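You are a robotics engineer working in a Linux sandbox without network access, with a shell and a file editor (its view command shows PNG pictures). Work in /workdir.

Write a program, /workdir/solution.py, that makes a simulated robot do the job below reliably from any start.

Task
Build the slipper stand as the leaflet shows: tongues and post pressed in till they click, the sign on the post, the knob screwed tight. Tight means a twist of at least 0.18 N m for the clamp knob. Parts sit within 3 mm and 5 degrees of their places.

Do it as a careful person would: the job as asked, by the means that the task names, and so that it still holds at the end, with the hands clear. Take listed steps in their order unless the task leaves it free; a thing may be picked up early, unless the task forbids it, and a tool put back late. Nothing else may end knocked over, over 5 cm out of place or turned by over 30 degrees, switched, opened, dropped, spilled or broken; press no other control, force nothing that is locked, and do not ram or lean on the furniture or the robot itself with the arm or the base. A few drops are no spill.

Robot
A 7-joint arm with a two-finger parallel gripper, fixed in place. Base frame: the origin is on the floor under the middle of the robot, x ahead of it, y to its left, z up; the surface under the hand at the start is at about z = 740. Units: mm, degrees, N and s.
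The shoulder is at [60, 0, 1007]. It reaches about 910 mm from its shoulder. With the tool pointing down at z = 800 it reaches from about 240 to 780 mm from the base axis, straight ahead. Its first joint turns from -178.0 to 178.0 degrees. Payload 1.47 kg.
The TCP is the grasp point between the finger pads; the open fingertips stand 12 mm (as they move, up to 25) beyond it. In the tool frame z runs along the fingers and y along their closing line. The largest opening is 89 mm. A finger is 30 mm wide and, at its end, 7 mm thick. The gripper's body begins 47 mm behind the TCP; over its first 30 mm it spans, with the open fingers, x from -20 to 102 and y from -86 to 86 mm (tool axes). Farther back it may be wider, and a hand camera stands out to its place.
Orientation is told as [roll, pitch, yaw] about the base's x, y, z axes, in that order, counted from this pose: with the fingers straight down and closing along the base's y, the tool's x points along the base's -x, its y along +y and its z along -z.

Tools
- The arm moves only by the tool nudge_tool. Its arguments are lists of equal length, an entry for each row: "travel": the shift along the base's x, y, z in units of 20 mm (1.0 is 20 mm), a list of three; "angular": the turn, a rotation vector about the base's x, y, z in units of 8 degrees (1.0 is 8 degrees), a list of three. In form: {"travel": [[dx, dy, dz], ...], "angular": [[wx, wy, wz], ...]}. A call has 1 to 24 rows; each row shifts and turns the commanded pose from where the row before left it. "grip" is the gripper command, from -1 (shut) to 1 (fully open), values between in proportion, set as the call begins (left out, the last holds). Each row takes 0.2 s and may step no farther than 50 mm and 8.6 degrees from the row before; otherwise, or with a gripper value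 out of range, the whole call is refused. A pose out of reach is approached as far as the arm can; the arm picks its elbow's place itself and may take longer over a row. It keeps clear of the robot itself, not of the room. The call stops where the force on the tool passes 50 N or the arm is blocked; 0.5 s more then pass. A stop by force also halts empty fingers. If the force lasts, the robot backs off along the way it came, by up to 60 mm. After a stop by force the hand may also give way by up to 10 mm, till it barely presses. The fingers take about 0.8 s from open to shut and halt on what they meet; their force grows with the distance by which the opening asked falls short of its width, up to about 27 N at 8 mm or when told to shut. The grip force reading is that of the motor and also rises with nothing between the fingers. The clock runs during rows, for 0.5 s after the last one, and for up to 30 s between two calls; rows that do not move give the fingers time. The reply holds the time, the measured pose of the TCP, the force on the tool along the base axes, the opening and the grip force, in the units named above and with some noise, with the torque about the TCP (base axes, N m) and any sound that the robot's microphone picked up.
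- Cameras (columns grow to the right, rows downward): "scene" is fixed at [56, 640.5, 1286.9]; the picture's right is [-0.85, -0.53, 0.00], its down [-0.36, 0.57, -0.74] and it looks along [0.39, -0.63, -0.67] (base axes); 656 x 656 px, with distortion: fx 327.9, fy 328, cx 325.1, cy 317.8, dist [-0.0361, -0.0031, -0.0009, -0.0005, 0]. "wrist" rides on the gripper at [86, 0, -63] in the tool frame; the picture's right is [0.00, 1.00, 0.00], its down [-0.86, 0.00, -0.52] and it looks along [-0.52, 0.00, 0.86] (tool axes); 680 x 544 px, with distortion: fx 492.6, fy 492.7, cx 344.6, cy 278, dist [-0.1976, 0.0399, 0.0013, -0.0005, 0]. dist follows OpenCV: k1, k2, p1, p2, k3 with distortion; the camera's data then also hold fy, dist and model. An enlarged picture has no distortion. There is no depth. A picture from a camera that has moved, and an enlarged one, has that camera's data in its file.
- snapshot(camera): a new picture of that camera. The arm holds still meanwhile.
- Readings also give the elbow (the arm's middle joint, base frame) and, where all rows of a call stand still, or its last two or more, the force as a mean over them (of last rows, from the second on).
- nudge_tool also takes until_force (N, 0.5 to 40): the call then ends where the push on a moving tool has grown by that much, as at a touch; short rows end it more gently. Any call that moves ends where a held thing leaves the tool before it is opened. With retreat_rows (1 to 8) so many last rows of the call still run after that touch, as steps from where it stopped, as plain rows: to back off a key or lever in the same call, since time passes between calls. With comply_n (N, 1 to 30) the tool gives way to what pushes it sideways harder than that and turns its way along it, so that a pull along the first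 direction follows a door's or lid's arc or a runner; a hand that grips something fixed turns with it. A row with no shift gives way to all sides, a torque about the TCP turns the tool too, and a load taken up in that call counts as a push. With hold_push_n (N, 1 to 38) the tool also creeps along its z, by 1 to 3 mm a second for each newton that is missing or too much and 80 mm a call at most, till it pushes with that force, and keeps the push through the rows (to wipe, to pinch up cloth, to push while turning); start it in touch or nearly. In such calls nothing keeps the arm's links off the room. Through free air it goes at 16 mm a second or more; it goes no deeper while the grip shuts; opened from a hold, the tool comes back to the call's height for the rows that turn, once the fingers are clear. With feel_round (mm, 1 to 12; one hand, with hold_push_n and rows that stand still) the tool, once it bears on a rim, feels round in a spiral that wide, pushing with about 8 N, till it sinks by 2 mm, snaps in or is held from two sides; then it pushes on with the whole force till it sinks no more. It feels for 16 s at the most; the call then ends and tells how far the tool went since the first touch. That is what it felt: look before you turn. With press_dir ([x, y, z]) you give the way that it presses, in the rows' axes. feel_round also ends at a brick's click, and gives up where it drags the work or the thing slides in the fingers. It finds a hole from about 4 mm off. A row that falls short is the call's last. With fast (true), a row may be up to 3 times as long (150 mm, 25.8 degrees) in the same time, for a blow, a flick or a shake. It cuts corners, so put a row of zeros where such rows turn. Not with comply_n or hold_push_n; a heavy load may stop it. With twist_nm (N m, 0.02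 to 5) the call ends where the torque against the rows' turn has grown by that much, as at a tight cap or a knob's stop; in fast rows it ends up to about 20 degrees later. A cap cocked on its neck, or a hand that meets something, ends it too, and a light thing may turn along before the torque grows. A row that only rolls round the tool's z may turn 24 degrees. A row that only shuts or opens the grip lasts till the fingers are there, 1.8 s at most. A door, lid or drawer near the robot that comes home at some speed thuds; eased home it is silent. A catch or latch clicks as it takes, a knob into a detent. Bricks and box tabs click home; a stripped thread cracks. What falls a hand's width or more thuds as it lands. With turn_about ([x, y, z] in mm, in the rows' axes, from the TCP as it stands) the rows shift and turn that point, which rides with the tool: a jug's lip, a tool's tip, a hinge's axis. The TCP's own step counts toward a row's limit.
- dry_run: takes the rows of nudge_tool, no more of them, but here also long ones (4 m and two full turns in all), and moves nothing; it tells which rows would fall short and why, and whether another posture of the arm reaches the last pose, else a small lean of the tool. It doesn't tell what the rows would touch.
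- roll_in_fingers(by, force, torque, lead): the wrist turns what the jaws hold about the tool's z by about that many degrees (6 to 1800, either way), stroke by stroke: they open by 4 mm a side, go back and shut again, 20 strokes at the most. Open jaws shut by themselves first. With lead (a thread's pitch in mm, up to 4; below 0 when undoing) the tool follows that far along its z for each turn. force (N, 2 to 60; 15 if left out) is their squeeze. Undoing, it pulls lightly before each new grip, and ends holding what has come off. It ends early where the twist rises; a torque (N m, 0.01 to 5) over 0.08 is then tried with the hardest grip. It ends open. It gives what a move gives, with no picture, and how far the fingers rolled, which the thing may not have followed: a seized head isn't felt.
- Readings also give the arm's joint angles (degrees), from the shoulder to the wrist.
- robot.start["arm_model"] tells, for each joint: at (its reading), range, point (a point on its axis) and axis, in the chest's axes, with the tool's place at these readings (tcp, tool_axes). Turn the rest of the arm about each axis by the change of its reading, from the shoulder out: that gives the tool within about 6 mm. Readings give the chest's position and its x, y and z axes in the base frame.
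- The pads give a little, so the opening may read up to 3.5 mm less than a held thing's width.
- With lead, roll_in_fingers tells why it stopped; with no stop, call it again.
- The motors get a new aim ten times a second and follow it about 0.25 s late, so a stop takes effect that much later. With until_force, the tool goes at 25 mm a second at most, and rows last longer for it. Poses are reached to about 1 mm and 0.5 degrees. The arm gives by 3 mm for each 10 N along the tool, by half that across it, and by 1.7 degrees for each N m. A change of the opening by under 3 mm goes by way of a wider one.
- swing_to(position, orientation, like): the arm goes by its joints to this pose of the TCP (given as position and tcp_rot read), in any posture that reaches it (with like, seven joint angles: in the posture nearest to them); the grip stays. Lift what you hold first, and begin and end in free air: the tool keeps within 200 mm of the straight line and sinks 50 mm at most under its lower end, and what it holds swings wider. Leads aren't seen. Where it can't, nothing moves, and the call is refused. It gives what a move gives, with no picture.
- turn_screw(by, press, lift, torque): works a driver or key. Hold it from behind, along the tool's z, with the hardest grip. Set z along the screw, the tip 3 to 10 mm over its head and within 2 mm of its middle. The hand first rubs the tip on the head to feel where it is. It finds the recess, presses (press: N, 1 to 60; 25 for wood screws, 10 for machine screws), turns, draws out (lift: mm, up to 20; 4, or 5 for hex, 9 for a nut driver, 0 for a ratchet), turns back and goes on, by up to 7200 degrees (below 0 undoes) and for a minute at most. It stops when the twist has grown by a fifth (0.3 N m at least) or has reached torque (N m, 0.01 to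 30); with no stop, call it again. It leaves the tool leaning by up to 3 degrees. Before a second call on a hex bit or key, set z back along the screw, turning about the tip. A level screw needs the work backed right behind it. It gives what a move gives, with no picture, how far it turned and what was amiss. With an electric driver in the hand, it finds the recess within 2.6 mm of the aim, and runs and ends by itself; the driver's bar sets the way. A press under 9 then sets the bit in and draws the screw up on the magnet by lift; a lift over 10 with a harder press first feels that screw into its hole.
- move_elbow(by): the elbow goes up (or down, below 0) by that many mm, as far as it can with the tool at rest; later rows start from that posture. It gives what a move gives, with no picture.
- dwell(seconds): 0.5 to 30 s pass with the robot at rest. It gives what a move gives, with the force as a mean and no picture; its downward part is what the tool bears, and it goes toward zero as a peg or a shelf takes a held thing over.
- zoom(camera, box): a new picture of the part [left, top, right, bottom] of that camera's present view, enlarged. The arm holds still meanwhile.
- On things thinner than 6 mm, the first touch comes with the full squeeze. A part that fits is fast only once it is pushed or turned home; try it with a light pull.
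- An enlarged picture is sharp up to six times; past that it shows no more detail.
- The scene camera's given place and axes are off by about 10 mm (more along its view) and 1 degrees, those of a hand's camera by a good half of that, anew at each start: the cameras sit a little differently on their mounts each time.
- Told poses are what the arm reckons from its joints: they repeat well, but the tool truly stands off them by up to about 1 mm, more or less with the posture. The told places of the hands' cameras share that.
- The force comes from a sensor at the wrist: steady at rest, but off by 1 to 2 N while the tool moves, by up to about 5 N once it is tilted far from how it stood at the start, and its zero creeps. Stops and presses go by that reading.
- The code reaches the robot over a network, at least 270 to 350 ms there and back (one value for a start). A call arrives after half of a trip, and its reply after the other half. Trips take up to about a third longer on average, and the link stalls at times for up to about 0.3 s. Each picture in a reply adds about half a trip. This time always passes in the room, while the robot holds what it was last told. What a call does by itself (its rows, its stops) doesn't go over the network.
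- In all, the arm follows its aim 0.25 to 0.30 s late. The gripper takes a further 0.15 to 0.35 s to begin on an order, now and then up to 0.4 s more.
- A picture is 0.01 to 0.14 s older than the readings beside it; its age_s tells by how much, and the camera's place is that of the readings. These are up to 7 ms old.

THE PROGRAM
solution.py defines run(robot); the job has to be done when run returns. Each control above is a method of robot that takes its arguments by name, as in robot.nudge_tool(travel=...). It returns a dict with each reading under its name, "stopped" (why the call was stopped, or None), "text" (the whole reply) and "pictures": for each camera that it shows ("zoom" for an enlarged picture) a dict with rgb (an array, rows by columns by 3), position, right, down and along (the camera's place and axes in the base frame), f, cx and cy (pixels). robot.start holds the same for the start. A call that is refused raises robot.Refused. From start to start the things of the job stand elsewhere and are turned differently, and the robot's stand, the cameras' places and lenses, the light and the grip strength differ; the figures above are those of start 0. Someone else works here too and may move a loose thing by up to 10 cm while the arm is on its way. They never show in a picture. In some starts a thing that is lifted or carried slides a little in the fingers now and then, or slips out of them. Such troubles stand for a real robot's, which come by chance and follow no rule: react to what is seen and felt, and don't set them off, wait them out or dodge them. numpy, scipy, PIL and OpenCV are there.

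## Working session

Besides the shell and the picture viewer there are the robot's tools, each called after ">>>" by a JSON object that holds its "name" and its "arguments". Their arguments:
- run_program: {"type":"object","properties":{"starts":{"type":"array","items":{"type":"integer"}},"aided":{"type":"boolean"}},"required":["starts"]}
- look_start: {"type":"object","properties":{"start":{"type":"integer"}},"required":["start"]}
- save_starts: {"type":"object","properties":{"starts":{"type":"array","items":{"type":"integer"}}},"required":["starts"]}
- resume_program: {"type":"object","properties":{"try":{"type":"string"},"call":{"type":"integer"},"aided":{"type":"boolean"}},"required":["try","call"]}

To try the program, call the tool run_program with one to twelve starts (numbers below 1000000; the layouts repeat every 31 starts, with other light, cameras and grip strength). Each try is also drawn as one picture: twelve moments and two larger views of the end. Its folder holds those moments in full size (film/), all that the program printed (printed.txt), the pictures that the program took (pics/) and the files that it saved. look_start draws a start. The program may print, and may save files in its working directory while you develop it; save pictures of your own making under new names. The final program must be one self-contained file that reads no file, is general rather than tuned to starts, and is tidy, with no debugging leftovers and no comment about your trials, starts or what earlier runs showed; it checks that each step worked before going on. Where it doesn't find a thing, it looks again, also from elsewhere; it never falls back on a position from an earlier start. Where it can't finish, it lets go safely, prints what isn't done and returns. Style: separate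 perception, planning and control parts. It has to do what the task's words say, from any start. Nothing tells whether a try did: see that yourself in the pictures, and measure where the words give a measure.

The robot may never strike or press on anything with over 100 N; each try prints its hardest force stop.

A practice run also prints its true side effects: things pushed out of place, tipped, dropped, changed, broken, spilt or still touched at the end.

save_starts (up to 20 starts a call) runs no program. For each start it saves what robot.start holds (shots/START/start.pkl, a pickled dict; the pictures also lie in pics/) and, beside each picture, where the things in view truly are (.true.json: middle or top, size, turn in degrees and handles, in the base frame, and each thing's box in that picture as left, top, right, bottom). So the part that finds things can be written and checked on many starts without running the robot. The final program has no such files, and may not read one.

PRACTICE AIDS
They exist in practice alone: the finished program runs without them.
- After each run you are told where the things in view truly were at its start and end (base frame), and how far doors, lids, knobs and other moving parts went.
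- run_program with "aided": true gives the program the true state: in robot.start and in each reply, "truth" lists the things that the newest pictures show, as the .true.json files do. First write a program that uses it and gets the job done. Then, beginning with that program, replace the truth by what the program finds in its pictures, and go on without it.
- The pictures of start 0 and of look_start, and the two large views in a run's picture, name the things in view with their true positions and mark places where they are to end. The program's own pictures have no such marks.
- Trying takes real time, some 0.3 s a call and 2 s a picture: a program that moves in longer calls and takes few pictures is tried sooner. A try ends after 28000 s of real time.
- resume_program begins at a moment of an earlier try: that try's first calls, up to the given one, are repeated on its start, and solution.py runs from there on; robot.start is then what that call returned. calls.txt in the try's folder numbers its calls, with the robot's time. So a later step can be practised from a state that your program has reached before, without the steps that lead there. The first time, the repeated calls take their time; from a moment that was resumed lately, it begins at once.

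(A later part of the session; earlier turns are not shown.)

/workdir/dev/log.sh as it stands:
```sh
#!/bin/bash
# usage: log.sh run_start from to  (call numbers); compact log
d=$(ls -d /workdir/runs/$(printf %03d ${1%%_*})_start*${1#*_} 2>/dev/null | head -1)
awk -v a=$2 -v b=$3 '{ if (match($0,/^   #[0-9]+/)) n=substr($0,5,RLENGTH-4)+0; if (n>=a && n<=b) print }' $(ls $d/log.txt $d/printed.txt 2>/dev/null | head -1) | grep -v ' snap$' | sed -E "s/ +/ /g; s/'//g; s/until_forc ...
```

View /workdir/pics/a.png

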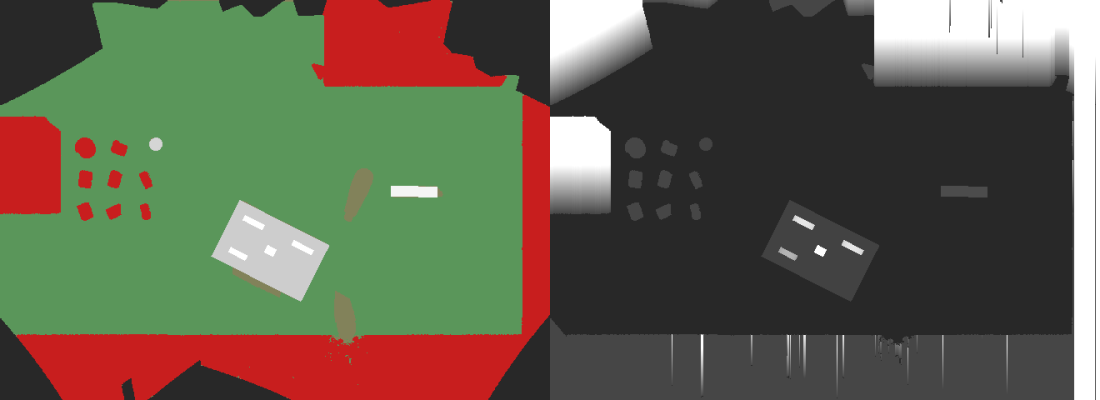

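```bash
cd /workdir && dev/log.sh 27_1026 50 76 175; echo ....; dev/log.sh 27_1026 1036 1050 175
```

```text
 #50 swing0 [628.9, -133.2, 823.8] [23.1, -5.7, 154.2] force: [1.0, -0.2, 0.0] w: 78.0 q: [-3.4, 41.1, -3.3, 82.3, -18.7, 70.9, 26.9] 
 #51 swing0 [611.7, -132.2, 830.9] [29.7, 21.2, 115.7] force: [0.8, -0.2, 0.2] w: 78.0 q: [2.5, 41.5, -5.7, 83.5, -27.8, 76.1, 79.5] 
 #52 swing0 [603.0, -132.6, 848.0] [0.0, 47.9, 64.3] force: [1.1, -0.6, -0.1] w: 78.0 q: [5.7, 42.0, -4.6, 84.0, -38.5, 82.4, 132.6] 
 #53 swing0 [602.7, -132.5, 813.1] [0.2, 47.9, 64.4] force: [1.1, 0.0, -0.6] w: 78.0 q: [5.8, 45.4, -4.9, 84.2, -38.5, 79.7, 134.6] 
 fit sight long tongue d [-0.8 0. 0.87 -0. 0.16 0. ] seen 0.84 agree 0.99
 #55 n4 [603.0, -132.3, 797.6] [-0.4, 48.2, 64.0] mf: [1.03, -0.67, -0.33] w: 78.0 q: [6.0, 46.9, -5.1, 84.2, -38.8, 78.3, 135.9] 
 #56 n9 {uf: 5} [603.5, -131.1, 768.2] [0.2, 47.9, 64.5] mf: [1.03, -0.13, -0.25] w: 78.0 q: [5.9, 50.3, -5.2, 83.2, -38.4, 76.3, 136.9] 
 #57 n1 {grip: -1.0} [603.4, -131.0, 768.5] [0.1, 47.9, 64.4] mf: [1.03, -0.16, -0.13] w: 52.0 q: [5.9, 50.3, -5.2, 83.3, -38.4, 76.3, 136.9] 
 #58 n8 {uf: 12} [603.1, -131.0, 798.3] [0.2, 47.8, 64.5] mf: [0.98, -0.31, -0.95] w: 52.0 q: [6.3, 46.9, -5.5, 84.0, -38.1, 78.3, 135.2] 
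== plug at call 58
 #59 swing0 [603.6, -131.1, 832.8] [0.2, 47.8, 64.5] force: [1.2, -0.4, -0.6] w: 52.0 q: [6.7, 43.5, -5.8, 84.1, -37.7, 81.0, 133.0] 
 #60 swing0 [603.3, -130.6, 888.6] [0.2, 47.8, 64.5] force: [0.8, -0.7, -1.1] w: 52.0 q: [7.5, 38.8, -6.5, 82.8, -37.2, 85.7, 129.4] 
 #61 swing0 [603.0, -131.1, 958.2] [0.2, 47.8, 64.5] force: [1.5, -0.3, -0.9] w: 52.0 q: [8.5, 34.7, -7.3, 78.5, -37.1, 92.5, 124.2] 
 #62 swing0 [603.1, -131.2, 1038.6] [0.1, 47.8, 64.5] force: [1.0, -0.7, -0.8] w: 52.0 q: [9.7, 32.8, -8.6, 69.4, -37.5, 101.2, 117.4] 
 #63 swing0 [725.5, 177.5, 973.9] [-10.6, -17.7, 83.4] force: [0.2, -0.8, -0.7] w: 52.0 q: [7.7, 32.1, 5.0, 77.4, 12.8, 55.4, 103.9] 
 #64 swing0 [795.6, 241.4, 1050.7] [-21.4, -59.9, 59.7] force: [0.2, -2.1, -0.4] w: 52.0 q: [6.9, 31.6, 16.3, 85.2, 64.0, 9.5, 90.0] 
 REFUSED swing_to {position: [668.15, 154.59, 930.45], orientation: [0.00, -42.00, -3.26], like: [6.23, 31.08, 27.72, 93.13, 115.05, -36.52, 76.36]} it found no way there; not
 #65 n10 [668.6, 154.9, 929.9] [0.2, -41.8, -3.5] mf: [-0.47, -1.6, -0.29] w: 52.0 q: [5.0, 31.6, 29.4, 92.8, 114.4, -37.2, 76.5] 
 fit feel_out long tongue d [ -0.76 -10.16 4.5 -1.99 0.17 0.32] seen 0.58 agree 0.78
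 fit check_base base d [ 0.36 -0.88 -0.14 -0. -0. -0.02] seen 0.11 agree 0.98
 #67 n5 {uf: 8} [672.7, 153.0, 896.7] [0.0, -44.0, -3.3] mf: [-1.3, -1.83, -0.47] w: 52.0 q: [11.7, 31.7, 21.0, 100.4, 101.9, -31.3, 93.3] 
 fit feel_out long tongue d [-0.4 -4.91 0.3 -2.26 -0.01 0.2 ] seen 0.59 agree 0.75
 fit feel_out long tongue d [-0.4 -4.92 0.29 -2.28 -0.01 0.16] seen 0.59 agree 0.75
 fit feel_out long tongue d [-0.25 15.14 -0.15 7.2 -0.11 0.33] seen 0.60 agree 0.79
 fit feel_out long tongue d [ -0.54 -23.91 1.32 -11.76 0.08 0.17] seen 0.58 agree 0.75
 fit feel_out long tongue d [-0.23 33.5 5.41 16.58 -0.13 0.29] seen 0.60 agree 0.77
 fit feel_out long tongue d [ -0.73 -42.43 5.24 -21.13 0.2 0.13] seen 0.58 agree 0.77
 fit check_base base d [-0.07 -0.18 -0.21 -0. -0. 0. ] seen 0.10 agree 1.00
 #69 n4 {uf: 8} [673.7, 153.6, 895.9] [-0.4, -46.5, -3.7] mf: [-1.63, -1.46, 1.92] w: 52.0 q: [15.5, 30.7, 17.0, 104.8, 92.6, -30.6, 105.3] 
 fit feel_out long tongue d [ 0.1 -6.33 -0.24 -2.89 -0.02 -0.04] seen 0.46 agree 0.77
 fit check_base base d [ 0.23 -0.31 -0.09 -0. -0. 0.04] seen 0.08 agree 1.00
 #71 n4 {uf: 8} [672.8, 153.0, 894.3] [-0.2, -48.9, -3.5] mf: [-1.57, -0.57, 0.32] w: 52.0 q: [16.9, 29.7, 15.2, 110.4, 80.4, -30.7, 118.8] 
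 fit feel_out long tongue d [-0.1 -3.83 0.02 -2.09 0.04 0.01] seen 0.44 agree 0.80
 fit check_base base d [ 0.14 0.04 -0. 0. 0. -0.02] seen 0.07 agree 1.00
 #73 n4 {uf: 8} [672.3, 153.0, 894.2] [-0.1, -51.4, -3.9] mf: [-1.44, -1.96, -0.61] w: 52.0 q: [16.1, 29.9, 16.1, 114.1, 70.9, -33.4, 128.7] 
 fit feel_out long tongue d [-0.3 -4.92 -0.08 -2.51 0.12 0.03] seen 0.42 agree 0.85
 fit check_base base d [-0.12 -0.01 0. 0. 0. -0.02] seen 0.07 agree 1.00
setback while mounting the long tongue: the long tongue does not come over its place
== recover at call 74
 #75 n8 {uf: 15} [671.8, 152.9, 954.1] [-0.4, -51.4, -3.8] mf: [0.04, -2.0, -0.36] w: 52.0 q: [16.6, 24.6, 16.4, 106.4, 92.8, -31.9, 105.0] 
 REFUSED swing_to {position: [596.12, 349.68, 1147.99], orientation: [-59.67, -10.97, 124.91], like: [28.20, -0.11, 7.86, 115.23, 44.03, 6.51, 56.25]} it found no way there; n
 #76 n17 [595.9, 349.4, 1148.2] [-59.3, -10.7, 124.8] mf: [-0.25, -1.53, -0.5] w: 52.0 q: [27.4, -0.2, 8.5, 115.4, 42.0, 6.8, 58.0] 
....
 #1037 swing0 [236.7, -315.0, 985.9] [3.3, 4.6, -178.7] force: [0.4, 0.1, -0.2] w: 16.0 q: [-63.3, -25.9, 1.0, 139.9, 3.5, 61.1, -65.1] 
 #1038 swing0 [249.1, -286.4, 982.1] [0.1, 0.2, -138.8] force: [0.6, 0.3, 0.0] w: 16.0 q: [-56.6, -25.4, -0.1, 138.9, 0.2, 66.4, -97.9] 
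 #1040 swing0 [209.5, -241.1, 1017.4] [0.3, 0.2, -139.0] force: [0.6, -0.1, -0.2] w: 16.0 q: [-54.5, -39.2, -3.0, 142.5, -1.7, 76.5, -97.4] 
 #1041 swing0 [380.0, -302.6, 1130.0] [41.1, 39.3, -141.6] force: [0.0, -1.5, -0.1] w: 16.0 q: [-40.9, -37.1, -9.3, 143.6, 43.7, 33.5, -102.5] 
 #1042 swing0 [312.0, -389.4, 1133.4] [27.0, 65.9, 162.7] force: [0.6, -1.3, -0.4] w: 16.0 q: [-31.3, -35.0, -12.7, 145.3, 87.6, -7.0, -104.1] 
 #1043 swing0 [188.3, -276.0, 985.0] [0.0, 31.2, 101.1] force: [0.9, -0.2, -0.6] w: 16.0 q: [-14.3, -33.3, -21.0, 145.7, 135.7, -50.5, -110.9] 
 inspect 10.4s (knob, array([ 199., -330., 763.]), False, None, None)
 INSPECT 1044 knob False at [ 199. -330. 763.] true ([243.0, -26.0, 755.0], 96, 307.5) tilt None up None
 #1045 swing0 [188.3, -275.9, 1020.5] [0.1, 31.1, 101.2] force: [0.8, -0.6, -0.1] w: 16.0 q: [-10.4, -35.2, -22.8, 140.3, 136.9, -57.2, -113.9] 
 #1046 swing0 [187.9, -275.4, 1075.1] [0.0, 31.1, 101.2] force: [0.6, -0.2, -0.3] w: 16.0 q: [-7.5, -35.7, -23.4, 130.7, 139.4, -65.9, -118.8] 
 #1047 swing0 [188.1, -276.1, 1146.0] [0.1, 31.1, 101.1] force: [0.8, -0.1, -0.4] w: 16.0 q: [-8.6, -32.1, -22.5, 115.9, 144.0, -74.5, -127.4] 
 #1048 swing0 [298.8, -419.9, 1287.2] [-31.3, 67.1, 67.5] force: [1.5, 0.3, -0.2] w: 16.0 q: [-10.8, -14.0, -19.1, 101.5, 111.5, -53.1, -95.4] stops so far: 1, the hardest at 
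setback while mounting the knob: the arm fell short: the force on the tool passed its limit at 50 N (the readings are from after the stop); the commanded pose is now the measu
== recover at call 1048
 #1049 n8 {uf: 15} [298.6, -419.9, 1346.6] [-31.4, 67.2, 67.5] mf: [1.78, 0.11, -1.21] w: 16.0 q: [-8.1, -8.7, -23.9, 82.8, 122.1, -57.2, -111.4] stops so far: 1, the hardest 
 #1050 swing0 [434.4, -406.3, 1450.6] [-124.9, 80.6, 14.4] force: [1.1, -2.3, -0.1] w: 16.0 q: [32.8, -24.0, -47.1, 87.5, 98.5, -26.2, -114.0] stops so far: 1, the hardest at 
```

```bash
cd /workdir && dev/log.sh 27_1032 600 650 200 | grep -v "swing"; echo ....; dev/log.sh 27_1023 612 680 200 | grep -v "swing"
```

```text
 inspect 8.6s (knob, array([823., 323., 755.]), True, array([812.52, 332.87, 748.86, 16.99, 81.72, -47.63]), array([823. , 323.9, 751.2]))
 INSPECT 600 knob True at [823. 324. 751.] true ([823.0, 321.0, 754.0], 74, 4.0) tilt 80 up [-0.94 -0.29 0.17]
== mount knob at call 600
 taking 4.6s (array([ -8.05, -20.78, 14. , 15.7 , -119.27, -119.27]), np.float64(54.0), np.float64(16.83), array([620.79, 94.32, 755.3 , -57.43, 85.15, -85.15]))
 #601 n1 {grip: 0.21} [774.4, 234.6, 960.6] [0.2, 43.0, -118.6] mf: [0.41, 0.57, 0.02] w: 54.0 q: [11.7, 40.1, -0.6, 73.6, 47.1, 46.0, -77.7] 
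 fit sight knob d [ 0.32 -0.78 0.45 3.71 1.14 -0.65] seen 1.00 agree 0.84
 #606 n4 [818.1, 330.3, 802.2] [10.7, 27.4, -129.3] mf: [0.53, 0.37, 0.11] w: 54.0 q: [23.5, 72.4, -0.9, 41.0, 5.4, 37.6, -28.1] 
 #607 n9 {uf: 5} [821.4, 327.3, 772.1] [10.9, 27.7, -129.7] mf: [0.52, 0.35, 0.16] w: 54.0 q: [23.2, 77.2, -0.9, 37.3, 5.3, 36.1, -27.9] 
 #608 n1 {grip: -1.0} [821.5, 327.3, 772.3] [10.9, 27.7, -129.7] mf: [0.56, 0.29, 0.12] w: 28.3 q: [23.2, 77.1, -0.9, 37.3, 5.3, 36.1, -27.9] 
 #609 n8 {uf: 12} [821.7, 327.3, 802.4] [10.9, 27.7, -129.7] mf: [0.5, 0.4, -0.33] w: 28.3 q: [23.2, 73.0, -0.9, 39.9, 5.2, 37.6, -27.7] 
 fit feel_out knob d [-1.59 -2.13 0.33 0.49 -0.21 -0.38] seen 0.52 agree 0.70
 fit feel_out knob d [-1.48 -2.01 0.35 0.48 -0.27 -0.4 ] seen 0.52 agree 0.70
 fit feel_out knob d [ 0.62 -2.61 0.41 0.59 -0.08 -2.18] seen 0.49 agree 0.74
 fit feel_out knob d [-2.16 -0.01 0.41 0.56 -0.16 1.44] seen 0.52 agree 0.77
 fit feel_out knob d [ 1.35 -4.64 0.24 0.74 0.11 -0.02] seen 0.53 agree 0.78
 fit feel_out knob d [-3.75 0.59 0.24 0.36 -0.07 0.1 ] seen 0.48 agree 0.67
 #614 n10 {uf: 3.0} [637.1, 96.8, 772.2] [0.2, 15.2, -112.1] force: [0.7, 0.1, 0.2] w: 28.3 q: [5.0, 33.2, 1.7, 107.7, 22.6, 33.6, -79.8] STOPPED
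 #615 n1 {grip: -0.00} [637.0, 96.8, 772.2] [0.2, 15.2, -112.1] mf: [0.49, 0.2, 0.18] w: 44.5 q: [5.0, 33.2, 1.6, 107.7, 22.6, 33.6, -79.8] 
 #616 n5 [636.2, 96.5, 816.6] [0.2, 15.2, -112.2] mf: [0.37, 0.35, 0.1] w: 44.5 q: [5.3, 28.0, 0.8, 107.6, 20.8, 38.7, -77.5] 
 taking 3.2s (array([ -8.05, -20.78, 14. , 15.7 , -119.27, -119.27]), np.float64(54.0), np.float64(11.83), array([620.79, 94.32, 755.3 , -57.43, 85.15, -85.15]))
 #618 n1 {grip: 0.21} [636.2, 96.4, 851.4] [0.2, 15.2, -112.2] mf: [0.5, 0.2, 0.11] w: 54.3 q: [5.4, 24.6, 0.4, 106.6, 19.4, 43.0, -75.7] 
 fit sight knob d [-1.97 0. 1.78 -0. -0.9 0. ] seen 1.00 agree 0.78
 #621 n4 [640.4, 99.2, 805.5] [0.1, 15.1, -110.8] mf: [0.53, 0.26, 0.12] w: 54.3 q: [4.8, 30.2, 1.7, 106.2, 20.4, 38.4, -78.5] 
 #622 n9 {uf: 5} [640.1, 100.0, 776.2] [0.1, 15.1, -110.8] mf: [0.32, 0.32, 0.2] w: 54.3 q: [4.3, 33.5, 2.5, 106.3, 21.2, 35.0, -79.7] 
 #623 n1 {grip: -1.0} [640.0, 99.6, 776.1] [-0.2, 14.9, -111.3] mf: [0.48, 0.31, 0.29] w: 27.9 q: [4.5, 33.6, 2.3, 106.1, 21.0, 35.3, -79.1] 
 #624 n8 {uf: 12} [640.4, 99.8, 806.1] [-0.2, 14.9, -111.3] mf: [0.37, 0.22, -0.16] w: 27.9 q: [4.7, 30.2, 1.9, 105.9, 19.9, 38.8, -77.6] 
 fit feel_out knob d [ 1.1 0.9 0.45 0.1 -0.82 -0.28] seen 0.54 agree 0.82
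 #627 n10 {uf: 3.0} [636.7, 96.1, 776.2] [-0.2, 14.9, -112.0] force: [0.5, 0.3, 0.4] w: 27.9 q: [5.4, 32.9, 1.0, 107.2, 22.5, 35.0, -79.8] STOPPED
 #628 n1 {grip: -0.01} [636.7, 96.1, 776.1] [-0.2, 14.9, -112.0] mf: [0.32, 0.24, 0.29] w: 44.5 q: [5.4, 32.9, 1.0, 107.2, 22.5, 35.0, -79.8] 
 #629 n5 [636.7, 96.4, 820.7] [-0.1, 15.0, -112.0] mf: [0.33, 0.29, 0.07] w: 44.5 q: [5.7, 27.9, 0.3, 107.0, 20.7, 39.9, -77.4] 
 taking 4.0s (array([ 0. , -17.75, 14. , 0. , 127.28, 127.28]), np.float64(54.0), np.float64(11.81), array([620.79, 94.32, 755.3 , -57.43, 85.15, -85.15]))
 #630 n1 {grip: 0.21} [636.7, 96.6, 820.6] [0.0, 15.0, -112.0] mf: [0.38, 0.24, 0.13] w: 54.3 q: [5.8, 27.9, 0.3, 107.0, 20.7, 39.9, -77.4] 
 fit sight knob d [-0.02 0. 2.25 -0. -2.99 -0. ] seen 1.00 agree 0.82
 #633 n4 [635.7, 88.2, 803.1] [-0.1, 0.0, -108.4] mf: [0.49, 0.16, 0.26] w: 54.3 q: [8.8, 32.7, -0.1, 100.0, 0.1, 47.4, -63.0] 
 #634 n9 {uf: 5} [636.2, 86.9, 772.4] [0.1, 0.1, -108.1] mf: [0.41, 0.04, 0.15] w: 54.3 q: [8.5, 35.8, 0.1, 100.7, 0.0, 43.4, -63.3] 
 #635 n1 {grip: -1.0} [636.2, 86.9, 772.4] [0.1, 0.1, -108.1] mf: [0.39, 0.06, 0.09] w: 28.3 q: [8.5, 35.8, 0.1, 100.7, 0.0, 43.4, -63.3] 
 #636 n8 {uf: 12} [636.5, 86.8, 803.1] [0.1, 0.1, -108.1] mf: [0.42, 0.15, -0.1] w: 28.3 q: [8.3, 32.7, 0.2, 100.1, -0.1, 47.1, -63.3] 
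 fit feel_out knob d [-1.37 0.05 0.25 0.51 0.21 -1.02] seen 0.48 agree 0.87
 #639 n10 {uf: 3.0} [634.2, 89.1, 771.9] [0.1, 0.2, -112.1] force: [0.7, 0.1, 0.6] w: 28.3 q: [9.0, 35.5, -0.2, 101.2, 0.3, 43.1, -59.3] STOPPED
 #640 n1 {grip: -0.00} [634.1, 89.1, 771.9] [0.1, 0.2, -112.1] mf: [0.64, 0.08, 0.27] w: 44.5 q: [9.0, 35.5, -0.2, 101.2, 0.3, 43.1, -59.3] 
 #641 n5 [634.1, 89.0, 816.4] [0.1, 0.2, -112.1] mf: [0.32, 0.09, 0.17] w: 44.5 q: [8.8, 31.0, 0.0, 100.4, 0.1, 48.5, -59.2] 
 taking 4.5s (array([ 0. , -17.75, 14. , 0. , 127.28, 127.28]), np.float64(54.0), np.float64(11.67), array([620.79, 94.32, 755.3 , -57.43, 85.15, -85.15]))
 #642 n1 {grip: 0.21} [634.1, 89.0, 816.3] [0.1, 0.2, -112.1] mf: [0.51, 0.29, 0.2] w: 54.3 q: [8.8, 31.0, 0.0, 100.4, 0.1, 48.5, -59.2] 
 fit sight knob d [ 0.23 0. 2.2 -0. -3.04 -0. ] seen 1.00 agree 0.80
 #645 n4 [637.0, 90.3, 803.1] [-0.1, 0.0, -109.7] mf: [0.67, 0.13, 0.08] w: 54.3 q: [8.5, 33.0, 0.5, 99.5, -0.3, 47.6, -61.2] 
 #646 n9 {uf: 5} [637.7, 89.2, 773.1] [-0.1, 0.0, -109.2] mf: [0.53, 0.25, 0.33] w: 54.3 q: [8.2, 36.1, 0.6, 99.9, -0.5, 44.1, -61.7] 
 #647 n1 {grip: -1.0} [637.7, 89.1, 773.1] [-0.1, 0.0, -109.2] mf: [0.5, 0.16, 0.35] w: 27.9 q: [8.2, 36.1, 0.6, 99.9, -0.5, 44.1, -61.7] 
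 #648 n8 {uf: 12} [637.7, 89.2, 803.2] [-0.1, 0.0, -109.2] mf: [0.34, 0.09, -0.21] w: 27.9 q: [8.1, 33.0, 0.8, 99.4, -0.6, 47.7, -61.7] 
 fit feel_out knob d [-0.76 0.38 0.24 0.29 0.08 -0.34] seen 0.46 agree 0.86
....
 inspect 11.9s (knob, array([624., 113., 754.]), True, array([629.09, 38.69, 794.15, 142.36, 110.16, 0. ]), array([629.1, 38.7, 780.1]))
 INSPECT 612 knob True at [629. 39. 780.] true ([627.0, 39.0, 780.0], 180, 2.1) tilt 180 up [ 0. 0. -1.]
== mount knob at call 612
 taking 1.3s (array([ 0. , -19.02, -3.85, -45.19, 45.19, 81.53]), np.float64(55.75), np.float64(16.42), array([468.84, 68.35, 755.12, -59.81, -82.32, 82.32]))
 #613 n1 {grip: 0.25} [569.6, 122.9, 976.4] [0.0, 31.1, 170.3] mf: [-0.29, 0.19, -0.72] w: 56.1 q: [27.2, -5.5, -11.0, 131.9, -30.7, 28.4, 49.8] 
 fit sight knob d [ 1.3 -0.92 0. -0. 0. -0.12] seen 0.96 agree 0.92
 #619 n4 [610.8, 45.0, 828.0] [0.5, 58.1, 166.0] mf: [-0.41, 0.27, -0.3] w: 56.1 q: [25.1, 33.6, -5.2, 138.5, 37.4, -50.0, -3.3] 
 #620 n9 {uf: 5} [609.7, 44.5, 798.9] [-0.3, 57.9, 165.3] mf: [-0.46, 0.44, -0.54] w: 56.1 q: [23.7, 39.0, -4.5, 137.1, 34.6, -53.0, 0.3] 
 #621 n1 {grip: -1.0} [609.7, 44.4, 798.8] [-0.3, 57.8, 165.3] mf: [-0.62, 0.62, -0.33] w: 29.6 q: [23.7, 39.0, -4.5, 137.1, 34.6, -53.0, 0.3] 
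 #622 n8 {uf: 12} [609.7, 44.8, 828.2] [-0.3, 57.9, 165.3] mf: [-0.83, 0.53, -0.28] w: 29.6 q: [24.9, 33.2, -5.1, 138.9, 36.9, -49.8, -2.8] 
 fit feel_out knob d [-0.33 -1.07 0.15 -0.04 -0.78 0.29] seen 0.77 agree 0.88
 #630 n10 {uf: 3.0} [472.9, 69.9, 773.0] [0.0, -32.0, -161.9] force: [-0.4, 0.1, 1.1] w: 29.6 q: [11.9, 31.9, -0.5, 106.7, -3.4, 73.3, -4.8] STOPPED
 #631 n1 {grip: 0.02} [472.8, 69.9, 772.9] [0.0, -32.0, -161.9] mf: [-0.48, -0.07, 0.57] w: 45.1 q: [11.9, 31.9, -0.5, 106.7, -3.4, 73.3, -4.8] 
 #632 n5 [472.7, 69.5, 818.0] [0.0, -32.0, -161.9] mf: [-0.52, -0.27, 0.16] w: 45.1 q: [11.9, 27.1, -0.5, 105.8, -3.4, 78.9, -5.0] 
 taking 3.1s (array([ 0. , -20.7 , 22.07, -58.11, 58.11, 75.73]), np.float64(55.75), np.float64(11.49), array([468.84, 68.35, 755.12, -59.81, -82.32, 82.32]))
 #633 n1 {grip: 0.25} [472.7, 69.5, 817.9] [0.0, -32.0, -161.9] mf: [-0.27, -0.31, -0.17] w: 56.5 q: [11.9, 27.1, -0.5, 105.8, -3.4, 78.9, -5.0] 
 fit sight knob d [-2.83 0. 1.01 -0. 1.69 -0. ] seen 1.00 agree 0.87
 #636 n4 [449.1, 58.9, 806.2] [0.1, -15.0, -162.8] mf: [-0.19, -0.09, -0.06] w: 56.5 q: [10.3, 11.4, -0.7, 130.1, -2.3, 53.4, -5.9] 
 #637 n10 {uf: 5} [447.9, 58.8, 775.8] [0.1, -15.0, -162.8] mf: [-0.36, -0.17, -0.11] w: 56.5 q: [10.3, 15.2, -0.7, 131.1, -2.5, 48.6, -5.8] 
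 #638 n1 {grip: -1.0} [447.9, 58.8, 775.9] [0.1, -15.0, -162.8] mf: [-0.34, -0.22, 0.16] w: 30.4 q: [10.3, 15.2, -0.7, 131.1, -2.5, 48.6, -5.8] 
 #639 n8 {uf: 12} [447.5, 58.5, 805.9] [0.1, -15.0, -162.8] mf: [-0.38, -0.21, -0.52] w: 30.4 q: [10.2, 11.2, -0.6, 130.5, -2.4, 53.2, -5.9] 
 fit feel_out knob d [-1.05 0.55 1.26 -2.1 1.14 0.38] seen 0.50 agree 1.00
 #642 n10 {uf: 3.0} [448.0, 61.9, 776.0] [0.1, -15.0, -162.3] force: [-0.3, 0.0, 0.3] w: 30.4 q: [10.4, 15.3, -0.4, 131.0, -2.6, 48.6, -5.7] STOPPED
 #643 n1 {grip: 0.04} [448.0, 62.0, 776.0] [0.1, -15.0, -161.8] mf: [-0.23, -0.4, -0.01] w: 46.4 q: [10.4, 15.3, -0.3, 131.0, -2.7, 48.6, -6.0] 
 #644 n5 [447.5, 61.9, 820.9] [0.1, -15.0, -161.8] mf: [-0.3, -0.41, -0.35] w: 46.4 q: [10.3, 9.4, -0.2, 129.8, -2.6, 55.6, -6.3] 
 taking 2.9s (array([ 0. , -20.7 , 22.07, -58.11, 58.11, 75.73]), np.float64(55.75), np.float64(11.34), array([468.84, 68.35, 755.12, -59.81, -82.32, 82.32]))
 #645 n1 {grip: 0.25} [447.4, 61.9, 820.7] [0.1, -15.0, -161.8] mf: [0.07, -0.15, -0.54] w: 56.5 q: [10.3, 9.4, -0.2, 129.8, -2.6, 55.6, -6.3] 
 fit sight knob d [ 0.67 0. -1.32 -0. -2.2 -0. ] seen 1.00 agree 0.95
 #648 n4 [448.9, 62.5, 805.4] [0.0, -15.1, -161.1] mf: [-0.45, 0.07, -0.12] w: 56.5 q: [10.3, 11.6, -0.1, 130.0, -2.8, 53.4, -6.7] 
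 #649 n9 {uf: 5} [448.2, 61.1, 776.1] [0.0, -15.1, -161.1] mf: [-0.03, -0.17, -0.16] w: 56.5 q: [10.2, 15.4, -0.2, 130.9, -3.0, 48.7, -6.6] 
 #650 n1 {grip: -1.0} [448.2, 61.1, 776.1] [0.0, -15.1, -161.1] mf: [-0.15, -0.1, -0.22] w: 30.9 q: [10.2, 15.4, -0.2, 130.9, -3.0, 48.7, -6.6] 
 #651 n8 {uf: 12} [448.0, 60.9, 805.4] [0.0, -15.1, -161.1] mf: [-0.38, 0.13, -0.46] w: 30.9 q: [10.1, 11.4, -0.1, 130.3, -2.9, 53.3, -6.8] 
 fit feel_out knob d [-1.32 0.75 1.86 -1.46 1.44 0.42] seen 0.52 agree 1.00
 #654 n10 {uf: 3.0} [447.7, 62.0, 776.0] [0.0, -15.1, -161.8] force: [0.2, -0.4, 0.0] w: 30.9 q: [10.1, 15.3, -0.1, 131.0, -2.8, 48.7, -6.0] STOPPED
 #655 n1 {grip: 0.05} [447.6, 62.0, 776.0] [0.0, -15.1, -161.8] mf: [0.04, -0.39, -0.28] w: 47.2 q: [10.1, 15.3, -0.1, 131.0, -2.8, 48.7, -6.0] 
 #656 n5 [448.3, 61.9, 820.8] [0.0, -15.1, -161.8] mf: [-0.37, -0.1, -0.39] w: 47.2 q: [10.0, 9.6, 0.1, 129.5, -2.6, 55.8, -6.3] 
 taking 5.0s (array([ 0. , -20.7 , 22.07, -58.11, 58.11, 75.73]), np.float64(55.75), np.float64(11.34), array([468.84, 68.35, 755.12, -59.81, -82.32, 82.32]))
 #657 n1 {grip: 0.25} [447.3, 61.8, 820.8] [0.0, -15.1, -161.8] mf: [-0.19, 0.02, -0.47] w: 56.5 q: [10.0, 9.5, 0.1, 129.8, -2.6, 55.7, -6.3] 
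 fit sight knob d [-1.27 0. -1.63 -0. -0.2 -0. ] seen 1.00 agree 0.93
 #660 n4 [448.0, 59.6, 805.2] [0.0, -15.0, -163.5] mf: [-0.04, -0.01, -0.59] w: 56.1 q: [9.8, 11.4, -0.2, 130.3, -2.2, 53.2, -5.3] 
 #661 n9 {uf: 5} [447.9, 59.9, 776.0] [0.0, -15.0, -162.9] mf: [-0.34, 0.07, -0.33] w: 56.1 q: [9.8, 15.3, -0.1, 131.0, -2.5, 48.7, -5.5] 
 #662 n1 {grip: -1.0} [447.9, 59.9, 776.1] [0.0, -15.0, -162.9] mf: [-0.42, -0.03, -0.1] w: 30.4 q: [9.8, 15.3, -0.1, 131.0, -2.5, 48.7, -5.5] 
 #663 n8 {uf: 12} [448.1, 60.0, 805.7] [0.0, -15.0, -163.0] mf: [-0.16, 0.21, -0.45] w: 30.4 q: [9.7, 11.4, 0.0, 130.3, -2.4, 53.3, -5.6] 
 fit feel_out knob d [-1.35 1.29 2.07 -0.76 1.45 0.56] seen 0.53 agree 0.96
 #666 n9 {uf: 3.0} [448.1, 61.6, 776.1] [0.0, -15.1, -161.9] force: [0.1, -0.3, -0.3] w: 30.4 q: [9.9, 15.3, 0.2, 130.9, -2.8, 48.7, -5.9] STOPPED
 #667 n1 {grip: 0.04} [448.0, 61.6, 776.1] [0.0, -15.1, -161.9] mf: [-0.05, -0.43, -0.41] w: 46.4 q: [9.9, 15.3, 0.2, 130.9, -2.8, 48.7, -5.9] 
 #668 n5 [448.3, 61.7, 821.4] [0.0, -15.0, -162.0] mf: [-0.51, -0.21, -0.38] w: 46.4 q: [9.8, 9.5, 0.3, 129.6, -2.6, 55.8, -6.2] 
 taking 3.1s (array([ 0. , -20.7 , 22.07, -58.11, 58.11, 75.73]), np.float64(55.75), np.float64(11.34), array([468.84, 68.35, 755.12, -59.81, -82.32, 82.32]))
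 #669 n1 {grip: 0.25} [448.2, 61.6, 821.3] [0.0, -15.1, -162.0] mf: [-0.34, -0.03, -0.54] w: 56.5 q: [9.8, 9.5, 0.3, 129.6, -2.6, 55.8, -6.2] 
 fit sight knob d [ 0.23 0. -2.12 -0. -1.43 -0. ] seen 1.00 agree 0.89
 #672 n4 [448.2, 60.8, 806.4] [0.0, -15.1, -161.9] mf: [-0.06, -0.17, -0.44] w: 56.5 q: [9.7, 11.3, 0.3, 130.1, -2.7, 53.5, -6.2] 
 #673 n10 {uf: 5} [448.1, 60.9, 775.4] [0.0, -15.1, -161.9] mf: [-0.43, -0.02, -0.35] w: 56.5 q: [9.6, 15.4, 0.2, 130.9, -2.9, 48.7, -6.0] 
 #674 n1 {grip: -1.0} [448.3, 60.9, 775.3] [0.0, -14.9, -161.9] mf: [-0.29, -0.15, -0.53] w: 30.4 q: [9.6, 15.3, 0.2, 131.0, -2.9, 48.4, -6.0] 
 #675 n8 {uf: 12} [448.8, 60.9, 805.0] [0.0, -14.9, -161.9] mf: [-0.24, -0.16, -0.36] w: 30.4 q: [9.6, 11.4, 0.4, 130.3, -2.7, 53.0, -6.2] 
 fit feel_out knob d [-0.98 -0.58 1.46 -2.25 1.04 0.32] seen 0.50 agree 1.00
 #678 n10 {uf: 3.0} [448.0, 62.0, 775.4] [0.0, -14.9, -161.9] force: [-0.2, -0.3, 0.3] w: 30.4 q: [9.6, 15.3, 0.4, 131.1, -2.9, 48.3, -5.8] STOPPED
 #679 n1 {grip: 0.04} [448.0, 62.0, 775.4] [0.0, -14.8, -161.9] mf: [-0.15, -0.27, -0.11] w: 46.0 q: [9.6, 15.3, 0.4, 131.1, -2.9, 48.3, -5.8] 
 #680 n5 [447.5, 62.0, 820.2] [0.0, -14.8, -162.0] mf: [-0.55, -0.32, -0.37] w: 46.0 q: [9.5, 9.4, 0.6, 130.0, -2.6, 55.4, -6.2] 
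 taking 3.9s (array([ 0. , -20.7 , 22.07, -58.11, 58.11, 75.73]), np.float64(55.75), np.float64(11.33), array([468.84, 68.35, 755.12, -59.81, -82.32, 82.32]))
```

```bash
cd /workdir; ls; wc -l src/*; cat build.sh; ls dev runs | head -100
```

```text
build.sh
dev
log.txt
pics
runs
shots
solution.py
src
start0
   255 src/10_models.py
   583 src/20_perception.py
   149 src/30_world.py
   555 src/40_planning.py
   122 src/50_control.py
   631 src/60_job.py
  2295 total
#!/bin/bash
cd /workdir; python3 - "$@" <<'PY'
import glob,sys
parts=[open(f).read().strip('\n') for f in sorted(glob.glob('src/*.py'))+sys.argv[1:]]
open('solution.py','w').write('\n\n\n'.join(parts)+'\n')
PY
dev:
cal0.py
cam0.py
cases.py
col.py
drops.py
drops2.py
ev.sh
exp_common.py
feas.py
hooks.py
kin.py
lib0.py
log.sh
log.txt
maps.py
meas.py
mj.py
mount6.npy
presses.py
quiet.py
r1.py
run_a.py
run_b.py
run_c.py
run_exp1.py
sign_face.py
slips.py
src_before_recovery
st.py
t_base.py
t_cal.py
t_dbg.py
t_detect.py
t_fall.py
t_ik.py
t_insp.py
t_kmap.py
t_one.py
t_plan.py
t_prof.py
t_q.py
t_reach.py
t_sd.py
t_seat.py
t_set.py
t_set2.py
t_show.py
t_show2.py
t_st.py
t_stroke.py
t_surv.py
t_sv.py
t_sw.py
t_sw2.py
tile.py
v.py
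viz.py
x_drag.py
x_swing.py
z.py

runs:
002_start1
004_start6
005_start6
006_start6
007_start6
008_start6
009_start6
010_start6
011_start6
012_start6
013_start6
014_start6
015_start6
016_start31
016_start32
016_start33
016_start37
017_start32
018_start0
018_start1
018_start2
019_start40
019_start41
019_start42
019_start43
019_start45
019_start46
020_start128
020_start132
020_start133
020_start153
021_start155
021_start156
021_start157
021_start158
021_start160
021_start162
```

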